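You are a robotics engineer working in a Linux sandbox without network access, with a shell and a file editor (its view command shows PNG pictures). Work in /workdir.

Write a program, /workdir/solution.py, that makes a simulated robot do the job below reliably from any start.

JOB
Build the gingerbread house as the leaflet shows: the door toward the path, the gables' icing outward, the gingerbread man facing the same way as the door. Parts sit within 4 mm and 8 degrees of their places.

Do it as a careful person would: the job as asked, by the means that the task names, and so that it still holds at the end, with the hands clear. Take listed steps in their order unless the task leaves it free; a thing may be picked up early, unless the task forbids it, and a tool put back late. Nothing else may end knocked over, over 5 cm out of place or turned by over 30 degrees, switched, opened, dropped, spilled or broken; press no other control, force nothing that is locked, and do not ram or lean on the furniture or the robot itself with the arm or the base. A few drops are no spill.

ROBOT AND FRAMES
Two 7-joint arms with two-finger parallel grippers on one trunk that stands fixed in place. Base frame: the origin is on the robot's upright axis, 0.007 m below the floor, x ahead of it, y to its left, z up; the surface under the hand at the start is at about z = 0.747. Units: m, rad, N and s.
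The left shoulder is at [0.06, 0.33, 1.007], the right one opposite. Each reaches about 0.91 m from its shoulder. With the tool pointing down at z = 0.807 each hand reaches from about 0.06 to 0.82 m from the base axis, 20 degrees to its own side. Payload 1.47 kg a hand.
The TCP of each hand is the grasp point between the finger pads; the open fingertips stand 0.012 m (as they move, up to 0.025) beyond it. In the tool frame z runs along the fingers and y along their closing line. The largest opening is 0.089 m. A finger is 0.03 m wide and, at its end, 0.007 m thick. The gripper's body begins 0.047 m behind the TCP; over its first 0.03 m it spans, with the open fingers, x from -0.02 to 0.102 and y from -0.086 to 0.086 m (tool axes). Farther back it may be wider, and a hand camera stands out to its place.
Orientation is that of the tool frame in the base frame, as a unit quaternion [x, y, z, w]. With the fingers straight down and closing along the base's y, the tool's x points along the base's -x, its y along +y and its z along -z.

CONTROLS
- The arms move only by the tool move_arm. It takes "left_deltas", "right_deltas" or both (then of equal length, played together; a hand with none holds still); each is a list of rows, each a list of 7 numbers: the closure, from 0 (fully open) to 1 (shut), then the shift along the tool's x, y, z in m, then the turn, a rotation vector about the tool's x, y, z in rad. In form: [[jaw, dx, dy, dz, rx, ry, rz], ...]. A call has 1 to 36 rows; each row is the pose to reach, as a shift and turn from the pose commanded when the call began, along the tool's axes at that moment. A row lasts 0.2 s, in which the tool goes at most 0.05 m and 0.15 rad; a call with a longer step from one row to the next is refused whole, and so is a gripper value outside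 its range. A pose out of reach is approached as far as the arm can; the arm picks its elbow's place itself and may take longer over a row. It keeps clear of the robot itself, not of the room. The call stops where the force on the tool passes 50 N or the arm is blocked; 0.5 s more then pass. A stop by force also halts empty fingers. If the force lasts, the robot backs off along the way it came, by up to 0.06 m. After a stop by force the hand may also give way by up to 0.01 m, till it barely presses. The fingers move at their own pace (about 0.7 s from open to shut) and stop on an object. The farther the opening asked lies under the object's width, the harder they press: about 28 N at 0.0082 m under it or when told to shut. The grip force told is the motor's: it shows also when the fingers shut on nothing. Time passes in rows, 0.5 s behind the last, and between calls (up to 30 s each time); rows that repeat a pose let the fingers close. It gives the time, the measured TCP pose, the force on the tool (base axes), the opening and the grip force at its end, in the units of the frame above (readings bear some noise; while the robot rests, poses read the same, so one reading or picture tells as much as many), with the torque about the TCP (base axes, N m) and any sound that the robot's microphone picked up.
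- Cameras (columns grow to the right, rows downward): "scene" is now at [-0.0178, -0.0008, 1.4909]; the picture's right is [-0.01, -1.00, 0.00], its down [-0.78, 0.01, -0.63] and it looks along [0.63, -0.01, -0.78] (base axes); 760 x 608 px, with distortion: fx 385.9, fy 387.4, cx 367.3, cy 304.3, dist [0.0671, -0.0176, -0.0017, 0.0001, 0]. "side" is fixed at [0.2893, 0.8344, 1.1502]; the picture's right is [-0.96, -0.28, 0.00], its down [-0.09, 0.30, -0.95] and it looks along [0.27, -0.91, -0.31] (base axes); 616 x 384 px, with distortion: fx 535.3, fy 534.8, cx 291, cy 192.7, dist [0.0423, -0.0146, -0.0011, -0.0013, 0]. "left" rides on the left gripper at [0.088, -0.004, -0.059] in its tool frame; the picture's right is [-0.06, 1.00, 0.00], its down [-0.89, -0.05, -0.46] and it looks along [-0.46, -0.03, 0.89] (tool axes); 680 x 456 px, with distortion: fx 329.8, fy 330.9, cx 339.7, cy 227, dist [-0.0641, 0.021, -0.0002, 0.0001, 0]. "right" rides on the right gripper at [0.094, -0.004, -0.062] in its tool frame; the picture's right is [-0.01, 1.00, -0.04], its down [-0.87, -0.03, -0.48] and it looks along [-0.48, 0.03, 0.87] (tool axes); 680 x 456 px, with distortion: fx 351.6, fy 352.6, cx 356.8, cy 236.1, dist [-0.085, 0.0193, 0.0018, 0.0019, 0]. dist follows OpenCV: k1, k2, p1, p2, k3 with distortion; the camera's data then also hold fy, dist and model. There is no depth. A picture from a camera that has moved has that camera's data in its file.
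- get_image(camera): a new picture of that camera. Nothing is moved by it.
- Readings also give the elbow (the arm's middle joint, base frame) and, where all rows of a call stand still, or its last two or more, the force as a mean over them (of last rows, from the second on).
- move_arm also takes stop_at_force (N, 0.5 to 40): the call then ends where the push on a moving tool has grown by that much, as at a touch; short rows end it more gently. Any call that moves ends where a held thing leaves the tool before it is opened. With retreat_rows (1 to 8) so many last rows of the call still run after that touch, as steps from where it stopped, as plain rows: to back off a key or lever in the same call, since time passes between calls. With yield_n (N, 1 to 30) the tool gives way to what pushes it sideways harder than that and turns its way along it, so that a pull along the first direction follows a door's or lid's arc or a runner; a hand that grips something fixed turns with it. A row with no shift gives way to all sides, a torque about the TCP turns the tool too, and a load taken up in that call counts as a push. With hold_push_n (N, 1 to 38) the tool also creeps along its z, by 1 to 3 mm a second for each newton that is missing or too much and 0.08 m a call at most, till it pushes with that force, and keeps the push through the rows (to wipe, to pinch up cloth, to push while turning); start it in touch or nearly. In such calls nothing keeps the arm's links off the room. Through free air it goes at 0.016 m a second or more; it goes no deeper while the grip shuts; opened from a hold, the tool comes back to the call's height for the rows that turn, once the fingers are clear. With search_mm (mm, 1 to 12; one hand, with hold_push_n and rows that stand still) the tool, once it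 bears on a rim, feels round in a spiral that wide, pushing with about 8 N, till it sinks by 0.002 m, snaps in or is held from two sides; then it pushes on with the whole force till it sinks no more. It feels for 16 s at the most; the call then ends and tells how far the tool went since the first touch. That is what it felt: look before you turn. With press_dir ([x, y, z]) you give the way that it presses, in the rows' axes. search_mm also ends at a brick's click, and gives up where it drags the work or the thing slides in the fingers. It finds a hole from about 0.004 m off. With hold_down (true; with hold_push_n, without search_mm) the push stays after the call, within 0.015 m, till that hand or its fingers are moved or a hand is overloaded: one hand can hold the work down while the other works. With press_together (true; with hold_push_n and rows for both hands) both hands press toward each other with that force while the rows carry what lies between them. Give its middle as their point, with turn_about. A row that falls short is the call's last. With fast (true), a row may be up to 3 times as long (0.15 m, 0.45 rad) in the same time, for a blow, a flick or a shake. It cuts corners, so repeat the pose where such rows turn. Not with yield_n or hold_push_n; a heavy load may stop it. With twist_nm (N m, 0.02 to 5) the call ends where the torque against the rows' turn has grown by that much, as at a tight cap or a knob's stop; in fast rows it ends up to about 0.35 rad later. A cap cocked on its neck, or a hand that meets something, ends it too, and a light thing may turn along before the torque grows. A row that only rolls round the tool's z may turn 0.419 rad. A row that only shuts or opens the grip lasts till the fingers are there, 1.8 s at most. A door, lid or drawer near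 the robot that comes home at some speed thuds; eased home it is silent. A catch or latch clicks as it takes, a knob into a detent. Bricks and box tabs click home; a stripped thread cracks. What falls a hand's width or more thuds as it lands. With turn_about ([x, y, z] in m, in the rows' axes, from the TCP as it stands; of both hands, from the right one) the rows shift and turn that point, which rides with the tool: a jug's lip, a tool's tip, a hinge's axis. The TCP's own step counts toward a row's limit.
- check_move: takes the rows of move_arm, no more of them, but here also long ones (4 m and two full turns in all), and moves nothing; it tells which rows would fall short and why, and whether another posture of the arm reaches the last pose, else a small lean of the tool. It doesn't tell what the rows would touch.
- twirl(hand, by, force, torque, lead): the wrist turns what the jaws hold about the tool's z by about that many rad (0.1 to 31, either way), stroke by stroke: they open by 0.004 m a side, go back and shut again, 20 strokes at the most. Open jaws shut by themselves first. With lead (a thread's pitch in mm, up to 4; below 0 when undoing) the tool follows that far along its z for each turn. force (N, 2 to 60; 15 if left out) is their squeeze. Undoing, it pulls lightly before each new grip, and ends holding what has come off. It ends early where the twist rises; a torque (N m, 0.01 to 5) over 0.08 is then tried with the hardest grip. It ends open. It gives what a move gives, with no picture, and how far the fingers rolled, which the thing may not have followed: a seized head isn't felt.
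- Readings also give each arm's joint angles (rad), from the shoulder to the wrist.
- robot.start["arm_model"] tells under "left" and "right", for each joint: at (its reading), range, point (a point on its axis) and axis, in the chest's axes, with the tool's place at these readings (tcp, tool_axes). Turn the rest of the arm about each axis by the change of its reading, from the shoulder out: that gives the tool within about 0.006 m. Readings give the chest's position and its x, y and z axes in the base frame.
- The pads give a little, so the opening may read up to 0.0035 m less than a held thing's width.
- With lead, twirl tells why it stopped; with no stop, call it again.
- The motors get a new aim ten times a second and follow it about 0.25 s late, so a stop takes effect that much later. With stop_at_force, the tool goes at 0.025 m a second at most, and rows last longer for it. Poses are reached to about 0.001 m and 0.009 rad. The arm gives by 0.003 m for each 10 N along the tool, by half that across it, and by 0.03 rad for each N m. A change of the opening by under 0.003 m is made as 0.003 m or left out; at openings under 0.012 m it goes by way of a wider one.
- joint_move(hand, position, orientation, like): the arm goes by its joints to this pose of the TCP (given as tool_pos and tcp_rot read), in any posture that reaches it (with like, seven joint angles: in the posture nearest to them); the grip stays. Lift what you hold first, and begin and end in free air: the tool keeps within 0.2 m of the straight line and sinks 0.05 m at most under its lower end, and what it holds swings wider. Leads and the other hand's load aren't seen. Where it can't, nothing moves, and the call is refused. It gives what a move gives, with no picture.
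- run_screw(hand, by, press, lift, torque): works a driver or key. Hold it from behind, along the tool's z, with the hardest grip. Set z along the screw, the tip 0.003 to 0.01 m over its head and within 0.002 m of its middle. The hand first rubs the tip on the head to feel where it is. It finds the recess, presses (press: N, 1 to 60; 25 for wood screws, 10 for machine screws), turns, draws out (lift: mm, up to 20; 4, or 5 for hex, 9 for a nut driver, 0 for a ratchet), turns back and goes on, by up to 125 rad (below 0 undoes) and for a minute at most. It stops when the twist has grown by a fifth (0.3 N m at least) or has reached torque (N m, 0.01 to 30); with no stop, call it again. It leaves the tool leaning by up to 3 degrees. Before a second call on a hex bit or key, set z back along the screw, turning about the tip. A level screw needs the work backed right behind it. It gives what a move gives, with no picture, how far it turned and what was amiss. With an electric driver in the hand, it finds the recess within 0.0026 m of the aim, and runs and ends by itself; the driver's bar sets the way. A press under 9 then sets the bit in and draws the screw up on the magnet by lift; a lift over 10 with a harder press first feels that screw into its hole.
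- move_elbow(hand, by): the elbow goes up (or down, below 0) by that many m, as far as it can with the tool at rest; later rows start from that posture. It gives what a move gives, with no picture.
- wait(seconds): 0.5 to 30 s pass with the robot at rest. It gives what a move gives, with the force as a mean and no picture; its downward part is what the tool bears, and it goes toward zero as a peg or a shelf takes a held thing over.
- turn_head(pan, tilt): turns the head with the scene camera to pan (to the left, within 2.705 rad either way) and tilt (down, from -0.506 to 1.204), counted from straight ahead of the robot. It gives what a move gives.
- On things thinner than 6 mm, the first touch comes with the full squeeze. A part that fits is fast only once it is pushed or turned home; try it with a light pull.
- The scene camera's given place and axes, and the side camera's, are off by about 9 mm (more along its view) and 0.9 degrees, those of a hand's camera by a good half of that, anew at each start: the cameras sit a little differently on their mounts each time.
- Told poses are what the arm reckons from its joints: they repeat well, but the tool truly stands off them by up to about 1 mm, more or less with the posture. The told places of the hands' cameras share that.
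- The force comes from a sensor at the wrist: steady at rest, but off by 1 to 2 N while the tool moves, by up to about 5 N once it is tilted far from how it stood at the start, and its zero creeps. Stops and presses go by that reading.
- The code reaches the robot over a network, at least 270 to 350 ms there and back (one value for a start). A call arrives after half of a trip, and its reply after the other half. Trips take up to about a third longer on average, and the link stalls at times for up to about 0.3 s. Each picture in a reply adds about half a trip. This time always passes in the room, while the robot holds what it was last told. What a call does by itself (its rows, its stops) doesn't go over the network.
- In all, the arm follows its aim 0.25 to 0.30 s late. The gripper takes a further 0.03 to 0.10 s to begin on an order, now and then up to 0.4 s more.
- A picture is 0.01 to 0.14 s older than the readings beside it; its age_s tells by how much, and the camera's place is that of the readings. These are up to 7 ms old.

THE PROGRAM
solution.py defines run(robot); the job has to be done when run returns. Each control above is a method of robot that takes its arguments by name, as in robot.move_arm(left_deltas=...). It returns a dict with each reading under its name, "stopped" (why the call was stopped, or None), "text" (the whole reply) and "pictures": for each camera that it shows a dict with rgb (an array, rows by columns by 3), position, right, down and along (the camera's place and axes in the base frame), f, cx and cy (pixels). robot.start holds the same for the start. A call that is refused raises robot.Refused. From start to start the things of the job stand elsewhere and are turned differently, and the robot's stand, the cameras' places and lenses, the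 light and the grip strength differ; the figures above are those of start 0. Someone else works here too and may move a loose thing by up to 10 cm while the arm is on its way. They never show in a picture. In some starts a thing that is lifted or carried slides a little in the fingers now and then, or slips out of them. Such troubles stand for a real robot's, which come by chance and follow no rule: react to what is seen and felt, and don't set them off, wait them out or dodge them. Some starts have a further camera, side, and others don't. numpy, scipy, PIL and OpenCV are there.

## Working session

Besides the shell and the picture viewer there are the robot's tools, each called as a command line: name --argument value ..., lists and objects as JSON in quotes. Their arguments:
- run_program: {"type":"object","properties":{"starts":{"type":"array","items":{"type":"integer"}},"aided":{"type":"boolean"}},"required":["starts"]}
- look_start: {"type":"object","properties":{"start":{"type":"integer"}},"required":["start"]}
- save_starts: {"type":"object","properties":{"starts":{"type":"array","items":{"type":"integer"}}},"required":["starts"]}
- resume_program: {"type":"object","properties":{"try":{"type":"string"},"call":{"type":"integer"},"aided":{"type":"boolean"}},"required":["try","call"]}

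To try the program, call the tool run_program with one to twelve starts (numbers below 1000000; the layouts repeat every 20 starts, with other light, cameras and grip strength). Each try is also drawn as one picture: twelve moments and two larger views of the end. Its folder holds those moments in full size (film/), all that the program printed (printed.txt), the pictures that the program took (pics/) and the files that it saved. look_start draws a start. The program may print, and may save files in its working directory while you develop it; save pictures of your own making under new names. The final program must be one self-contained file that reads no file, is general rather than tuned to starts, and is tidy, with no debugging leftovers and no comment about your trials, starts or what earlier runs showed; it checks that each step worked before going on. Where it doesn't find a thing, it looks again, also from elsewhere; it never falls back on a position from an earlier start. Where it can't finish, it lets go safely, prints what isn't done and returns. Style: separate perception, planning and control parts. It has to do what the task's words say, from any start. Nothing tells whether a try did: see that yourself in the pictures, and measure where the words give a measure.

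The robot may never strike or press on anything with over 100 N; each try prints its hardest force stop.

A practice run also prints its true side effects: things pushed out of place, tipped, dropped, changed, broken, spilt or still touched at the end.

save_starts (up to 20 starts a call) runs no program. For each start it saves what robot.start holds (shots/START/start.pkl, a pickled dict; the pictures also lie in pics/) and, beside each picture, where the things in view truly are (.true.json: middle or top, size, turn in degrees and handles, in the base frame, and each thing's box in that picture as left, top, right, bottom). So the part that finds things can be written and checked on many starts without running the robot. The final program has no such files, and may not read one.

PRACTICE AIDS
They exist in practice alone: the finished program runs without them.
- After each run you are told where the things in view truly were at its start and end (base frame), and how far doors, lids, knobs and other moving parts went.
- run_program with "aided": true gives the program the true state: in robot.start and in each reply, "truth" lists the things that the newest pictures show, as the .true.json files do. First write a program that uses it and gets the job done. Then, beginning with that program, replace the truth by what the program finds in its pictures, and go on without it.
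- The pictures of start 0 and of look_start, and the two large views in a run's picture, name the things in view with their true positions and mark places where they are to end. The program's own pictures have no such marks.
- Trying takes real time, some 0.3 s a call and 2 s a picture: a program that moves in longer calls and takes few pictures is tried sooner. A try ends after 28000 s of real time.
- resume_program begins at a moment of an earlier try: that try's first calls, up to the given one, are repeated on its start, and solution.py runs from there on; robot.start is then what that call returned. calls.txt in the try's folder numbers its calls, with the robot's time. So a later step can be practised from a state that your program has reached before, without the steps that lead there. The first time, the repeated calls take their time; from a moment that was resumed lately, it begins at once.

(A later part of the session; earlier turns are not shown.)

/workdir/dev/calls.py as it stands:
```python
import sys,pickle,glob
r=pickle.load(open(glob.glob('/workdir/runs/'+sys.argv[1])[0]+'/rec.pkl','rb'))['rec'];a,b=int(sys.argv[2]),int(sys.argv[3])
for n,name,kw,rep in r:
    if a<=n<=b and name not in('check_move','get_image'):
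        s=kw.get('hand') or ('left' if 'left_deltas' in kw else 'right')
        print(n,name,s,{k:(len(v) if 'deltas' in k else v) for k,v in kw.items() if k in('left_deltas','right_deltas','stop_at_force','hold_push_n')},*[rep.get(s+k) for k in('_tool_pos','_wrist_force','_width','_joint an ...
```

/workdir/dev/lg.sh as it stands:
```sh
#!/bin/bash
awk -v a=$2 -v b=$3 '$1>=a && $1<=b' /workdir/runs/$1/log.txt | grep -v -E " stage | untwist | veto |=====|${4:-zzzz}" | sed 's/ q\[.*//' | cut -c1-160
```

```bash
cd /workdir && dev/lg.sh 035_start46 555 790 "anchor| base |close|carry" | cut -c1-150; echo; dev/lg.sh 035_start58 560 700 "anchor| base |close|carry" | cut -c1-150
```

```text
555 1199 refit roof panel 1 0.88 [ 0.1 -0. -0. ][-0. 0. 0.4] T-me [-0.7 0.1 0.5] tilt 0/0.2
558 1206 !! INJECT 33/37
560 1223 TROUBLE injected drop
586 1262 refit window gable 8 0.58 [-0.6 -0.6 -0.4][ 0.2 -0.1 0.3] T-me [-0.6 0.7 0.6] tilt 0/0.1
586 1262 refit door gable 8 0.66 [-0.7 -2.3 0.2][ 3. -0. -0.2] T-me [0.4 0.1 0.4] tilt 3/3.1
586 1262 refit side wall 8 0.68 [-0.4 -0.3 -0.2][ 0.2 -0.1 0.3] T-me [0.5 1. 0.3] tilt 0/0.2
586 1262 refit side wall 8 0.36 [-0.2 -0.4 0.1][-0. 0.2 0.5] T-me [-0.6 0.6 0.3] tilt 0/0.3
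586 1262 scan [527.5 -93.7 748.5] 8 lost ['side wall']
586 1262 found roof panel [527. -64. 853.3] up [-0.58, 0.0, 0.81] 0.93 0.93 0.00
611 1328 refit roof panel 8 0.90 [-0.1 -0.1 -0.1][-0.1 -0.3 0. ] T-me [ 0.2 0.2 -0.1] tilt 35/35.4
611 1328 refit door gable 8 0.89 [-0. -0.2 0.1][0.2 0.1 0.3] T-me [0.5 0.2 0.3] tilt 3/3.3
611 1328 refit window gable 8 0.86 [-0.3 0.2 -0.2][ 0.1 0.1 -0.3] T-me [-0.3 0.7 0.8] tilt 0/0.2
611 1328 refit side wall 8 0.97 [ 0.3 -0. -0.1][-0.2 -0.1 0.3] T-me [0.3 1.1 0.4] tilt 0/0.0
611 1328 scan [531.3 -56.6 756.4] 8 lost []
638 1401 refit roof panel 8 1.09 [-0.6 0.2 0. ][-0. -0.1 -0.1] T-me [ 0.5 0.3 -0.2] tilt 35/35.3
638 1401 refit door gable 8 1.02 [ 0.3 -0.3 -0.2][ 0.1 -0. -0.4] T-me [0.5 0.2 0.6] tilt 3/3.4
638 1401 refit window gable 8 0.94 [-0.3 0.3 0.1][ 0.2 -0.3 -0.2] T-me [-0.3 0.7 0.7] tilt 0/0.4
638 1401 refit side wall 8 1.05 [ 0.6 0.7 -0.2][-0.3 -0. -0. ] T-me [-0. 0.6 0.7] tilt 0/0.4
638 1401 scan [620. 0. 748.5] 8 lost []
638 1401 found side wall [460.6 143.8 790.1] up [0.02, 0.49, 0.87] 1.00 0.84 5.66
639 1401 plan left roof panel w19 pen0.0 cost 1.1 tilt 35>0 from [527.2 -64.4 853.4] REGRIP [325. -60. 748.5] 26s
643 1438 refit roof panel 1 1.13 [ 0.2 -0.1 0. ][-0.1 -0. 0.1] T-me [ 0.3 0.4 -0.2] tilt 35/35.3
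645 1441 refit roof panel 1 1.12 [-0.1 0.2 -0.1][ 0. 0. -0.] T-me [ 0.4 0.2 -0.1] tilt 35/35.3
654 1468 hand 2 0.99 [ 0.6 -0. 0.4][0.3 0.1 0.4] T-me [-0.6 -0.5 0.6] tilt 0/0.6
658 1473 hand 2 1.01 [-0. -0. 0.][ 0. -0. 0.] T-me [-0.5 -0.1 -0.2] tilt 0/0.2
660 1481 lower -0.3 err [-0.5 -0.2 -0.3][0. 0.2 0. ]
671 1504 refit roof panel 2 1.15 [-0.3 -0.2 -0.5][0. 0.1 0.1] T-me [-0.7 0.2 0.5] tilt 0/0.1
672 1504 plan left side wall w8 pen0.0 cost 0.3 tilt 29>0 from [460.6 143.8 790.1] 3s
677 1519 refit side wall 1 0.42 [ 0. 0. -0.][0. 0.1 0.2] T-me [-200.4 -60.7 39.7] tilt 0/29.3
677 1519 TROUBLE it is not where it was
705 1564 fixture rack board 8 1.24 [-0.1 0.1 -0.1][ 0. 0. -0.]
705 1564 refit tree 8 1.41 [ 0.3 -0.1 0.2][-0.1 -0. -0.2] T-me [-0.8 0.7 0.1] tilt 0/0.6
705 1564 refit gingerbread man 8 1.21 [0.3 0.1 0.1][ 0. -0. 0.] T-me [-0.8 0.3 -0.1] tilt 0/0.2
705 1564 refit side wall 8 0.21 [ 0. -0.8 7.5][-0.2 0.7 0.4] T-me [-201. -59.1 29.7] tilt 0/29.1
705 1564 scan [460.6 143.8 748.5] 8 lost ['side wall']
705 1564 found side wall [532.4 -54.4 791.1] up [-0.01, 0.11, 0.99] 0.77 0.63 100.11
708 1599 plan right side wall w8 pen0.0 cost 0.1 tilt 7>0 from [532.4 -54.4 791.1] 23s
712 1606 refit side wall 1 0.36 [-0. 0.6 -0.1][-0.1 -0. -0.4] T-me [ 0.2 -3.1 1.3] tilt 0/6.4
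712 1606 TROUBLE it is not where it was
737 1640 refit door gable 8 0.91 [-0.3 3.2 -0.3][-2.8 -0. 0.4] T-me [0.1 0.2 0.6] tilt 0/0.6
737 1640 refit window gable 8 0.88 [ 1.1 0.4 -0.1][ 0. -0.1 0.2] T-me [-0.2 0.2 0.8] tilt 0/0.5
737 1640 refit side wall 8 0.92 [-0.6 -0.6 0.4][ 0.1 0.1 -0.1] T-me [0.3 1. 0.2] tilt 0/0.3
737 1640 refit side wall 8 0.87 [-0.1 -1.9 1.3][-6.8 -0.4 0.7] T-me [ 0.2 -0.6 -0.1] tilt 0/0.3
737 1640 scan [532.4 -54.4 748.5] 8 lost []
741 1663 plan left roof panel w19 pen0.0 cost 0.4 tilt 0>35 from [324.7 -60.2 761.5] 22s
745 1670 refit roof panel 1 1.15 [0. 0.2 0.1][ 0. -0.2 0. ] T-me [-0.7 0. 0.5] tilt 0/0.1
747 1672 refit roof panel 1 1.13 [-0. 0. 0.][ 0.1 0.1 -0. ] T-me [-0.7 -0. 0.4] tilt 0/0.1
757 1700 hand 2 1.02 [-0.2 -0. 0. ][ 0. 0.4 -0.1] T-me [-1. 0. -0.2] tilt 35/35.3
761 1705 hand 2 1.06 [-0. -0. 0.1][ 0. 0.1 -0. ] T-me [-0.5 0.4 -0.5] tilt 35/35.4
763 1714 lower -0.6 err [ 0.4 0.2 -0.5][ 0.3 -0.2 0.1]
774 1734 refit roof panel 2 1.15 [ 2.1 -0. -0.4][-0. 0.2 0. ] T-me [ 0.2 -0.1 -0.1] tilt 35/35.2
774 1734 refit door gable 2 0.88 [0.6 0.2 0.1][-0.1 0.1 -0.2] T-me [ 0.7 -0.7 0.6] tilt 0/0.5
774 1734 refit window gable 2 0.76 [-0.6 0.1 0.1][-0.1 -0. 0.6] T-me [-0.6 -0.2 0.7] tilt 0/0.5
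774 1734 refit side wall 2 0.97 [ 0.1 0.5 -0.6][0.3 0. 0.4] T-me [0.1 0.5 0.8] tilt 0/0.1
774 1734 refit side wall 2 1.02 [ 0.1 0. -0.1][ 0. -0. 0.1] T-me [ 0.1 -0.6 0. ] tilt 0/0.3
777 1744 plan right roof panel w19 pen0.1 cost 0.4 tilt 0>35 from [ 371.4 -369.4 770.5] 9s
781 1749 refit roof panel 1 1.15 [ 0.1 -0.3 -0. ][-0.1 0. 0.1] T-me [-0.7 -0.1 0.5] tilt 0/0.1
783 1751 refit roof panel 1 1.05 [ 0. 0.2 -0. ][ 0. -0.1 0. ] T-me [-0.7 -0.4 0.5] tilt 0/0.2

561 1096 !! INJECT 37/45
564 1111 TROUBLE injected drop
590 1146 refit roof panel 8 0.68 [0.8 0. 0.2][0.2 0.2 0. ] T-me [0.1 0.3 1.5] tilt 35/35.3
590 1146 refit door gable 8 0.88 [-0.7 0.3 -0.1][-0.2 -0.1 0.1] T-me [-1.3 -0.5 0.6] tilt 0/0.2
590 1146 refit window gable 8 0.87 [ 0.9 -0.7 0.3][ 0.3 -0.1 -0.6] T-me [1.5 0.8 0.8] tilt 0/0.1
590 1146 refit side wall 8 0.89 [ 1.3 2.1 -0.4][-7.6 0.2 0.2] T-me [-1.4 -1.2 1.3] tilt 0/7.7
590 1146 refit side wall 8 0.87 [1.4 0.7 1.3][ 0.7 0. -0.1] T-me [-0.9 0.4 -0.1] tilt 0/0.6
590 1146 scan [621.7 -89.4 748.4] 8 lost []
590 1146 found roof panel [635.1 -91.3 781.1] up [0.0, 0.16, 0.99] 0.88 0.88 0.00
594 1185 plan left roof panel w19 pen0.0 cost 1.3 tilt 35>0 from [631.6 47.1 852.8] REGRIP [460. -90. 748.4] 36s
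599 1194 refit roof panel 1 1.27 [0.5 0.8 0.3][-0.3 -0.7 0. ] T-me [-0.3 -0.5 1.2] tilt 35/34.6
601 1197 refit roof panel 1 1.21 [0.1 0.2 0.1][-0.2 -0.1 0. ] T-me [-0.4 -0.7 1.1] tilt 35/34.5
611 1226 hand 2 0.96 [-0. -0. 0.1][-0.1 -0.2 -0.1] T-me [ 0.5 -0.2 0.4] tilt 0/0.3
615 1231 hand 2 0.92 [-0. 0. -0.][-0. -0.1 0. ] T-me [-0.4 0. 0.1] tilt 0/0.3
617 1239 lower -0.1 err [ 0.9 -0.1 -0.1][ 0.1 -0.2 0.2]
625 1252 refit roof panel 2 1.26 [ 1.2 -0. 0. ][0. 0. 0.3] T-me [-0.2 -1. 0. ] tilt 0/0.0
626 1252 plan left side wall w8 pen0.0 cost 0.0 tilt 8>0 from [630.1 58.4 791.6] 5s
630 1262 refit side wall 1 0.44 [-0. -0.4 -0.1][ 0.1 0. -0.4] T-me [-1.4 -0.8 1.3] tilt 0/7.6
630 1262 TROUBLE it is not where it was
656 1298 refit door gable 8 1.14 [-0.3 -0.7 0.1][ 0.2 0. -0.1] T-me [-0.1 -0.1 0.6] tilt 0/0.1
656 1298 refit window gable 8 1.11 [-0.2 0.7 0.5][-0.1 -0.1 0.3] T-me [0.3 0.4 0.4] tilt 0/0.1
656 1298 refit side wall 8 1.02 [-1.3 -0.6 -1.3][-0. -0.1 -0.1] T-me [-0.1 -0.1 1.3] tilt 0/0.6
656 1298 refit side wall 8 0.98 [-1.5 -0.8 0.1][ 7.8 -0.2 -0. ] T-me [ 0.1 -0.3 1.2] tilt 0/0.1
656 1298 refit roof panel 8 1.09 [ 0.2 0.1 -0.5][-0.4 -0.2 -0. ] T-me [-0.8 0.2 1.4] tilt 9/8.6
656 1298 scan [630.1 58.4 748.4] 8 lost []
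657 1298 plan left roof panel w19 pen0.0 cost 0.5 tilt 0>35 from [461.2 -90. 762. ] 17s
661 1313 refit roof panel 1 1.30 [-0.1 0.3 -0. ][-0. -0. 0.] T-me [-0.1 -1.3 0. ] tilt 0/0.0
663 1316 refit roof panel 1 1.26 [ 0.1 -0.4 -0.1][-0. -0.2 0. ] T-me [-0.1 -0.9 0.1] tilt 0/0.2
672 1344 hand 2 1.03 [0.4 0.1 0.2][-0.1 0.4 -0.1] T-me [-0.6 -0.6 -0.1] tilt 35/35.6
676 1349 hand 2 1.05 [0. 0. 0.][-0. 0.1 0. ] T-me [ 0.3 -0.8 0.3] tilt 35/35.2
678 1357 lower -0.9 err [ 0.3 -0.6 -0.8][-0.2 0.2 0. ]
687 1373 refit roof panel 2 1.12 [ 2.5 -0.6 -1.1][-0.2 0.4 -0.1] T-me [-0.9 -0.5 1.3] tilt 35/35.4
687 1373 refit window gable 2 1.03 [ 0.1 0.1 -0.2][0.1 0.1 0. ] T-me [0.5 0.1 0.7] tilt 0/0.1
687 1373 refit side wall 2 0.99 [ 0.1 -0.5 -0.6][-0. 0. 0.2] T-me [0.2 0.6 1.9] tilt 0/0.5
687 1373 refit door gable 2 0.90 [ 0.1 -0. -0.3][-0.1 -0. -0.1] T-me [-0.3 0.2 0.9] tilt 0/0.1
687 1373 refit side wall 2 1.06 [-0. 0.1 -0.1][0. 0. 0.2] T-me [ 0.3 -0.1 1.4] tilt 0/0.1
690 1382 plan right roof panel w19 pen0.3 cost 0.9 tilt 9>35 from [634.8 -91.2 780.6] 9s
694 1390 refit roof panel 1 1.03 [-0.7 -0.1 0.1][-0.4 0.4 -0.1] T-me [-0.2 0.3 1.3] tilt 9/8.2
696 1393 refit roof panel 1 1.01 [-0.1 0.1 0. ][-0.2 0.2 -0.1] T-me [-0.1 0.2 1.2] tilt 9/8.1
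```

```bash
cd /workdir && dev/lg.sh 035_start43 380 520 "anchor| base |close|carry|refit (tree|ging|roof)" | cut -c1-130 | head -60; python3 dev/calls.py 035_start43 400 414 | cut -c1-150; python3 dev/calls.py 035_start58 247 260 | cut -c1-150;  python3 dev/calls.py 035_start50 363 376 | cut -c1-150
```

```text
384 807 refit side wall 2 0.93 [-0.9 -0.7 -0.5][ 0.7 -0.1 0.8] T-me [-0.8 -0.7 -0.5] tilt 0/0.7
384 807 icing False 44.8 [44.8, -1.7]
384 807 refit door gable 2 1.07 [-0. -0.5 -0.3][-0. -0.1 0.5] T-me [-0.5 0.5 0. ] tilt 0/0.2
384 807 refit window gable 2 0.92 [ 0.6 -0.2 -0.6][0.2 0.1 0.8] T-me [-0.4 0.2 0.5] tilt 0/0.1
388 818 plan left side wall w8 pen0.0 cost 0.3 tilt 0>0 from [350.7 232.7 788.7] 8s
391 822 refit side wall 1 0.86 [-0.3 -0.2 -0. ][ 0. -0. -0.1] T-me [ 0.5 -1. 0.3] tilt 0/0.3
393 825 refit side wall 1 1.12 [-0.2 0.1 -0. ][-0.2 0.1 0. ] T-me [ 0.6 -1.1 0.3] tilt 0/0.1
402 851 hand 2 0.89 [-0.4 0.3 1.5][-0.2 -0.2 0.1] T-me [-0.8 -0.9 -1.2] tilt 0/0.5
406 856 hand 2 0.90 [-0.1 0. 0.2][-0. -0.1 0. ] T-me [-0.8 -0.7 -0.4] tilt 1/0.2
409 862 hand 2 0.83 [-0.1 0.1 0. ][-0.1 -0. 0.3] T-me [-0.9 0.1 -1.3] tilt 1/0.2
410 866 TROUBLE it met something on its way in
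420 893 hand 2 0.87 [ 0. -0.1 -0.3][-0.1 -0.1 -0.3] T-me [ 0.4 -1.4 -0.4] tilt 1/0.3
424 897 hand 2 0.93 [-0.1 -0.1 -0.3][ 0.1 -0. -0.1] T-me [ 0.6 -1. -0.6] tilt 1/0.4
426 905 lower 0.7 err [-0.4 -0.4 0.7][-0.2 -0.2 -0. ]
457 953 refit door gable 8 1.07 [-0.1 -0.2 -0. ][-0.1 -0. 0.1] T-me [0.4 1.4 1.1] tilt 0/0.1
457 953 refit window gable 8 0.97 [-1.4 -0.2 -0.3][0.1 0.1 0.6] T-me [-0.2 -1.7 1.5] tilt 0/0.1
457 953 refit side wall 8 0.85 [0.2 0.3 0.1][-0.3 0.2 -0.5] T-me [-2.2 -0.2 0.6] tilt 0/0.4
457 953 refit side wall 8 0.91 [ 0.3 -0.5 -1.7][-0.3 -0. -0.1] T-me [ 0.1 -0.8 1.1] tilt 0/0.3
457 953 scan [610. 105. 746.6] 8 lost []
458 953 plan left side wall w8 pen0.0 cost 0.0 tilt 0>0 from [610.3 105.5 778.9] 8s
461 964 refit side wall 1 1.13 [ 0.2 -0.1 0. ][ 0. -0.2 -0.2] T-me [-0.1 -0.7 1.1] tilt 0/0.3
463 967 refit side wall 1 1.07 [0.2 0.2 0. ][-0. -0.1 0.1] T-me [-0.3 -0.9 1.1] tilt 0/0.4
472 990 hand 2 0.85 [-0.6 0.3 1.5][-0.2 -0.1 0.1] T-me [-1. -0.5 -0.1] tilt 1/0.4
476 995 hand 2 0.87 [-0.1 0.2 0.1][-0. -0. 0.2] T-me [-1.1 -0. 0. ] tilt 1/0.2
479 1001 hand 2 0.75 [-0. 0.1 0. ][-0. 0.1 0.1] T-me [-1.6 -0.3 -0.1] tilt 1/0.2
480 1006 TROUBLE it met something on its way in
490 1034 hand 2 0.92 [-0.1 -0.1 -0. ][-0. 0.2 -0.2] T-me [ 0.3 -1.3 -0.6] tilt 1/0.2
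494 1039 hand 2 0.96 [-0.2 -0. 0.1][ 0. 0.2 -0.1] T-me [ 0.5 -1.3 -0. ] tilt 1/0.4
496 1047 lower -0.1 err [-0.3 -0.2 -0.1][-0.2 -0.1 0. ]
400 move_arm right {'right_deltas': 26} [0.4504, -0.0443, 0.9722] [1.2, 0.8, -0.1] 0.0195 [-0.89, -0.7, 1.201, 2.304, 1.237, 1.119, 1.285] [-0.012, -0
404 move_arm left {'left_deltas': 6, 'stop_at_force': 4} [0.4879, 0.0999, 0.8403] [0.4, 0.2, -0.3] 0.0074 [-0.173, 0.284, 0.688, 2.154, -0.257, 0.773,
407 move_arm left {'left_deltas': 12, 'stop_at_force': 4} [0.4982, 0.0467, 0.8396] [0.5, 0.4, -0.7] 0.0074 [-0.037, 0.405, 0.656, 2.002, -0.33, 0.833,
410 move_arm left {'left_deltas': 6, 'stop_at_force': 4} [0.4982, 0.0485, 0.84] [0.5, 0.0, -0.6] 0.0082 [-0.113, 0.429, 0.742, 1.998, -0.396, 0.853, 1
412 move_arm right {'right_deltas': 26} [0.2981, -0.4992, 1.0706] [0.5, 0.3, -0.1] 0.0195 [-0.56, -0.641, -0.038, 2.307, -0.026, 1.471, -1.805] [-0.05
413 move_arm left {'left_deltas': 17, 'stop_at_force': 8} [0.489, 0.0989, 0.84] [0.7, 0.4, -1.0] 0.0074 [-0.157, 0.29, 0.672, 2.147, -0.258, 0.777, 1.
247 move_arm right {'right_deltas': 19} [0.4658, 0.092, 0.9859] [-0.9, 0.0, 0.2] 0.0195 [-0.099, 0.133, 1.016, 2.114, -1.103, 0.583, -0.915] [0.1302, 
251 move_arm left {'left_deltas': 6, 'stop_at_force': 4} [0.6137, 0.1124, 0.8426] [-0.2, -0.6, -0.1] 0.0077 [0.211, 0.555, 0.197, 1.656, -0.133, 0.944
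254 move_arm left {'left_deltas': 12, 'stop_at_force': 4} [0.6277, 0.0602, 0.8429] [-0.2, -0.3, 0.0] 0.0077 [0.298, 0.672, 0.195, 1.466, -0.145, 1.021
257 move_arm left {'left_deltas': 6, 'stop_at_force': 4} [0.6283, 0.063, 0.8423] [-0.5, 0.2, 0.0] 0.0077 [0.241, 0.679, 0.267, 1.468, -0.199, 1.025, 0
259 move_arm right {'right_deltas': 19} [0.2984, -0.5009, 1.0706] [-0.2, 0.4, 0.2] 0.0195 [-0.265, -0.66, -0.246, 2.3, -0.152, 1.487, -1.672] [-0.0779
260 move_arm left {'left_deltas': 17, 'stop_at_force': 8} [0.6131, 0.11, 0.8426] [-0.3, -0.1, -0.1] 0.0077 [0.23, 0.555, 0.18, 1.655, -0.117, 0.942, 1
363 move_arm left {'left_deltas': 20} [0.5973, 0.0022, 0.9664] [-0.4, -0.9, -0.9] 0.0201 [2.435, -0.672, -1.868, 2.054, -0.396, 0.26, -2.416] [0.2402,
367 move_arm right {'right_deltas': 6, 'stop_at_force': 4} [0.6992, -0.1161, 0.8382] [-0.3, 0.0, 0.6] 0.0081 [0.096, 0.681, 0.255, 1.559, -0.093, 0.67
370 move_arm right {'right_deltas': 12, 'stop_at_force': 4} [0.6872, -0.0629, 0.8573] [0.2, -1.8, 2.8] 0.0087 [0.187, 0.67, 0.251, 1.522, -0.112, 0.71
373 move_arm right {'right_deltas': 6, 'stop_at_force': 4} [0.6865, -0.0638, 0.8554] [0.4, -1.7, 0.8] 0.0087 [0.197, 0.661, 0.237, 1.541, -0.113, 0.68
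375 move_arm left {'left_deltas': 20} [0.2997, 0.4992, 1.0721] [0.5, -0.8, -0.6] 0.0201 [0.368, -0.859, -0.614, 2.269, -0.454, 1.625, -1.311] [-0.1101
376 joint_move left {} [0.2999, 0.4997, 1.0698] [0.0, -0.7, -0.4] 0.0201 [-0.583, -0.632, -0.024, 2.306, -0.012, 1.468, -1.82] [-0.0498, 0.2589, 1.274
```

```bash
cd /workdir && dev/lg.sh 035_start50 345 392 "anchor|refit (tree|ging|roof)" | cut -c1-130; echo; dev/lg.sh 035_start43 1020 1070 "refit (tree|ging|roof)" | cut -c1-130; echo; grep -E " plan | lower " runs/035_start58/log.txt | sed 's/ q\[.*//' | cut -c1-120 | awk '/ plan /{if(n>1)printf "%s",buf; buf="";n=0} {buf=buf $0 "\n"} / lower /{n++} END{if(n>1)printf "%s",buf}'
```

```text
346 657 base True sh 0.63 1.09 [-0. 0.4 0.1][-0. -0. -0.]
346 657 refit window gable 2 1.15 [-0.4 -0. -0.3][ 0. -0. -0.] T-me [ 0.8 -0.5 -0.5] tilt 0/0.0
346 657 icing False 26.4 [12.4, 0.0, 26.4, 0.0]
346 657 refit door gable 2 1.14 [-0.2 -0.3 -0.2][-0. -0.1 -0.1] T-me [-0.1 1. -0.4] tilt 0/0.1
349 668 plan right side wall w8 pen0.2 cost 0.8 tilt 15>15 from [472.4 211.9 787.5] 14s
353 676 refit side wall 1 0.88 [-0.1 -0. -0. ][ 0.1 -0. 0.3] T-me [ 0.1 -0.6 0.5] tilt 0/0.3
355 678 refit side wall 1 0.81 [-0.1 0. -0. ][-0. -0. 0.2] T-me [ 0.2 -0.7 0.5] tilt 0/0.3
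357 684 close True 0.0081 12.1
361 711 carry ok [ 698.4 -116. 859.3]
365 717 base True sh 0.46 0.77 [ 0.7 0.6 -0.1][-0. 0. -0.]
365 717 hand 2 0.94 [-0.3 -0.4 1.1][-0.3 -0.1 -0. ] T-me [ 0.9 0.3 -1.1] tilt 0/0.2
369 723 base True sh 0.39 0.88 [-0.2 -0.3 -0.1][-0. -0. -0.1]
369 723 hand 2 0.94 [ -0.4 0.2 -16.9][-0.1 -0. -0.2] T-me [ 0.7 0.4 -0.2] tilt 0/0.3
372 730 base True sh 0.47 0.77 [ 1.1 0.3 -0. ][ 0. -0. -0.2]
372 730 hand 2 0.52 [-7. -0.3 -1.7][ 0.4 6.8 -1. ] T-me [ 3.8 -3.7 -1.1] tilt 12/6.4
373 741 TROUBLE it met something on its way in
380 768 carry ok [520.7 -75.5 868. ]
384 774 hand 2 0.83 [ 0.4 0.3 -2.8][-0.6 4.9 1.5] T-me [1.2 1.5 0.1] tilt 5/4.9
388 779 hand 2 0.72 [0.2 0.1 0.1][ 0.1 0. -0. ] T-me [1. 1.5 0.5] tilt 1/0.3
390 788 lower -0.5 err [ 0. 0.3 -0.5][-0.3 0.1 0.3]

1021 2182 refit peppermint stick 1 1.31 [ 0. 0.5 -0. ][-0.2 0.2 -0. ] T-me [-0.6 -0.8 0.1] tilt 0/0.2
1023 2185 refit peppermint stick 1 1.08 [-0.1 -0.1 0. ][-0. 0. 0.] T-me [-0.4 -0.7 0.1] tilt 0/0.2
1025 2190 close True 0.0117 14.4
1029 2215 carry ok [400.3 15.2 844.1]
1034 2224 base True sh 0.61 0.52 [0.2 1.7 0. ][-0. -0. 0.4]
1034 2224 anchor [-0.9 1.5 -0.7][ 0. 0. -0.] slant 64
1034 2224 hand 2 0.74 [-0.1 0.1 -0.3][-0.1 -0. 0. ] T-me [-0.7 0.4 0.1] tilt 0/0.3
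1038 2229 base False sh 0.56 0.41 [0. 0. 0.][ 0. -0. -0.]
1038 2229 fixture house base 2 0.65 [ 0.3 -0.1 1.7][ 0. -0. 0.2]
1038 2229 TROUBLE the base is not where it was
1045 2252 carry ok [339. -15.4 835.9]
1049 2258 hand 2 0.93 [ 0.4 0. -0.4][-0.2 -0.9 -0. ] T-me [-0.1 -0.4 0.1] tilt 0/1.0
1053 2263 hand 2 0.99 [ 0. 0. -0.][ 0. -0. 0.] T-me [-0.8 -0.6 1. ] tilt 1/0.4
1055 2271 lower -0.8 err [-0.7 0.7 -0.8][ 0.1 0.1 -0.4]

825 1645 plan left gingerbread man w48 pen1.6 cost 6.0 tilt 30>60 from [430.2 75.3 752.2] 5s
850 1705 lower 9.1 err [ 1.8 -0. 9.1][ 0. -0.3 -0.4]
855 1714 lower -1.9 err [-0.1 0.5 -1.8][ 0.2 -0.2 -0.2]
865 1730 plan left tree w8 pen0.0 cost 0.0 tilt 0>0 from [421.7 263.4 794.6] 9s
890 1785 lower 12.3 err [ 0.3 -0.1 12.3][-0.3 -0. 0.2]
895 1792 lower 12.1 err [ 0.2 0.2 12.1][0.2 0.3 0.3]
900 1800 lower 12.1 err [-0.1 -0.3 12.1][ 0. 0.1 -0.1]
905 1807 lower 12.2 err [ 0.2 0.4 12.2][0.1 0.1 0.2]
910 1814 lower 12.2 err [ 0.2 0.2 12.2][-0.4 -0.2 0. ]
915 1822 lower 12.2 err [ 0.5 0.1 12.2][-0.1 -0.1 -0.1]
920 1829 lower 12.2 err [-0. 0. 12.2][-0.1 -0. -0.1]
925 1836 lower 12.1 err [ 0.6 0. 12.1][-0. -0. -0.]
930 1844 lower 12.3 err [ 0.2 -0.1 12.3][ 0. -0. 0.]
935 1851 lower 12.4 err [ 0.4 0.4 12.4][ 0. -0. -0.1]
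940 1858 lower 12.1 err [-0.3 0.2 12.1][ 0.1 0. -0.3]
945 1868 lower 0.5 err [0.7 0.4 0.5][ 0.2 -0.1 -0.1]
```

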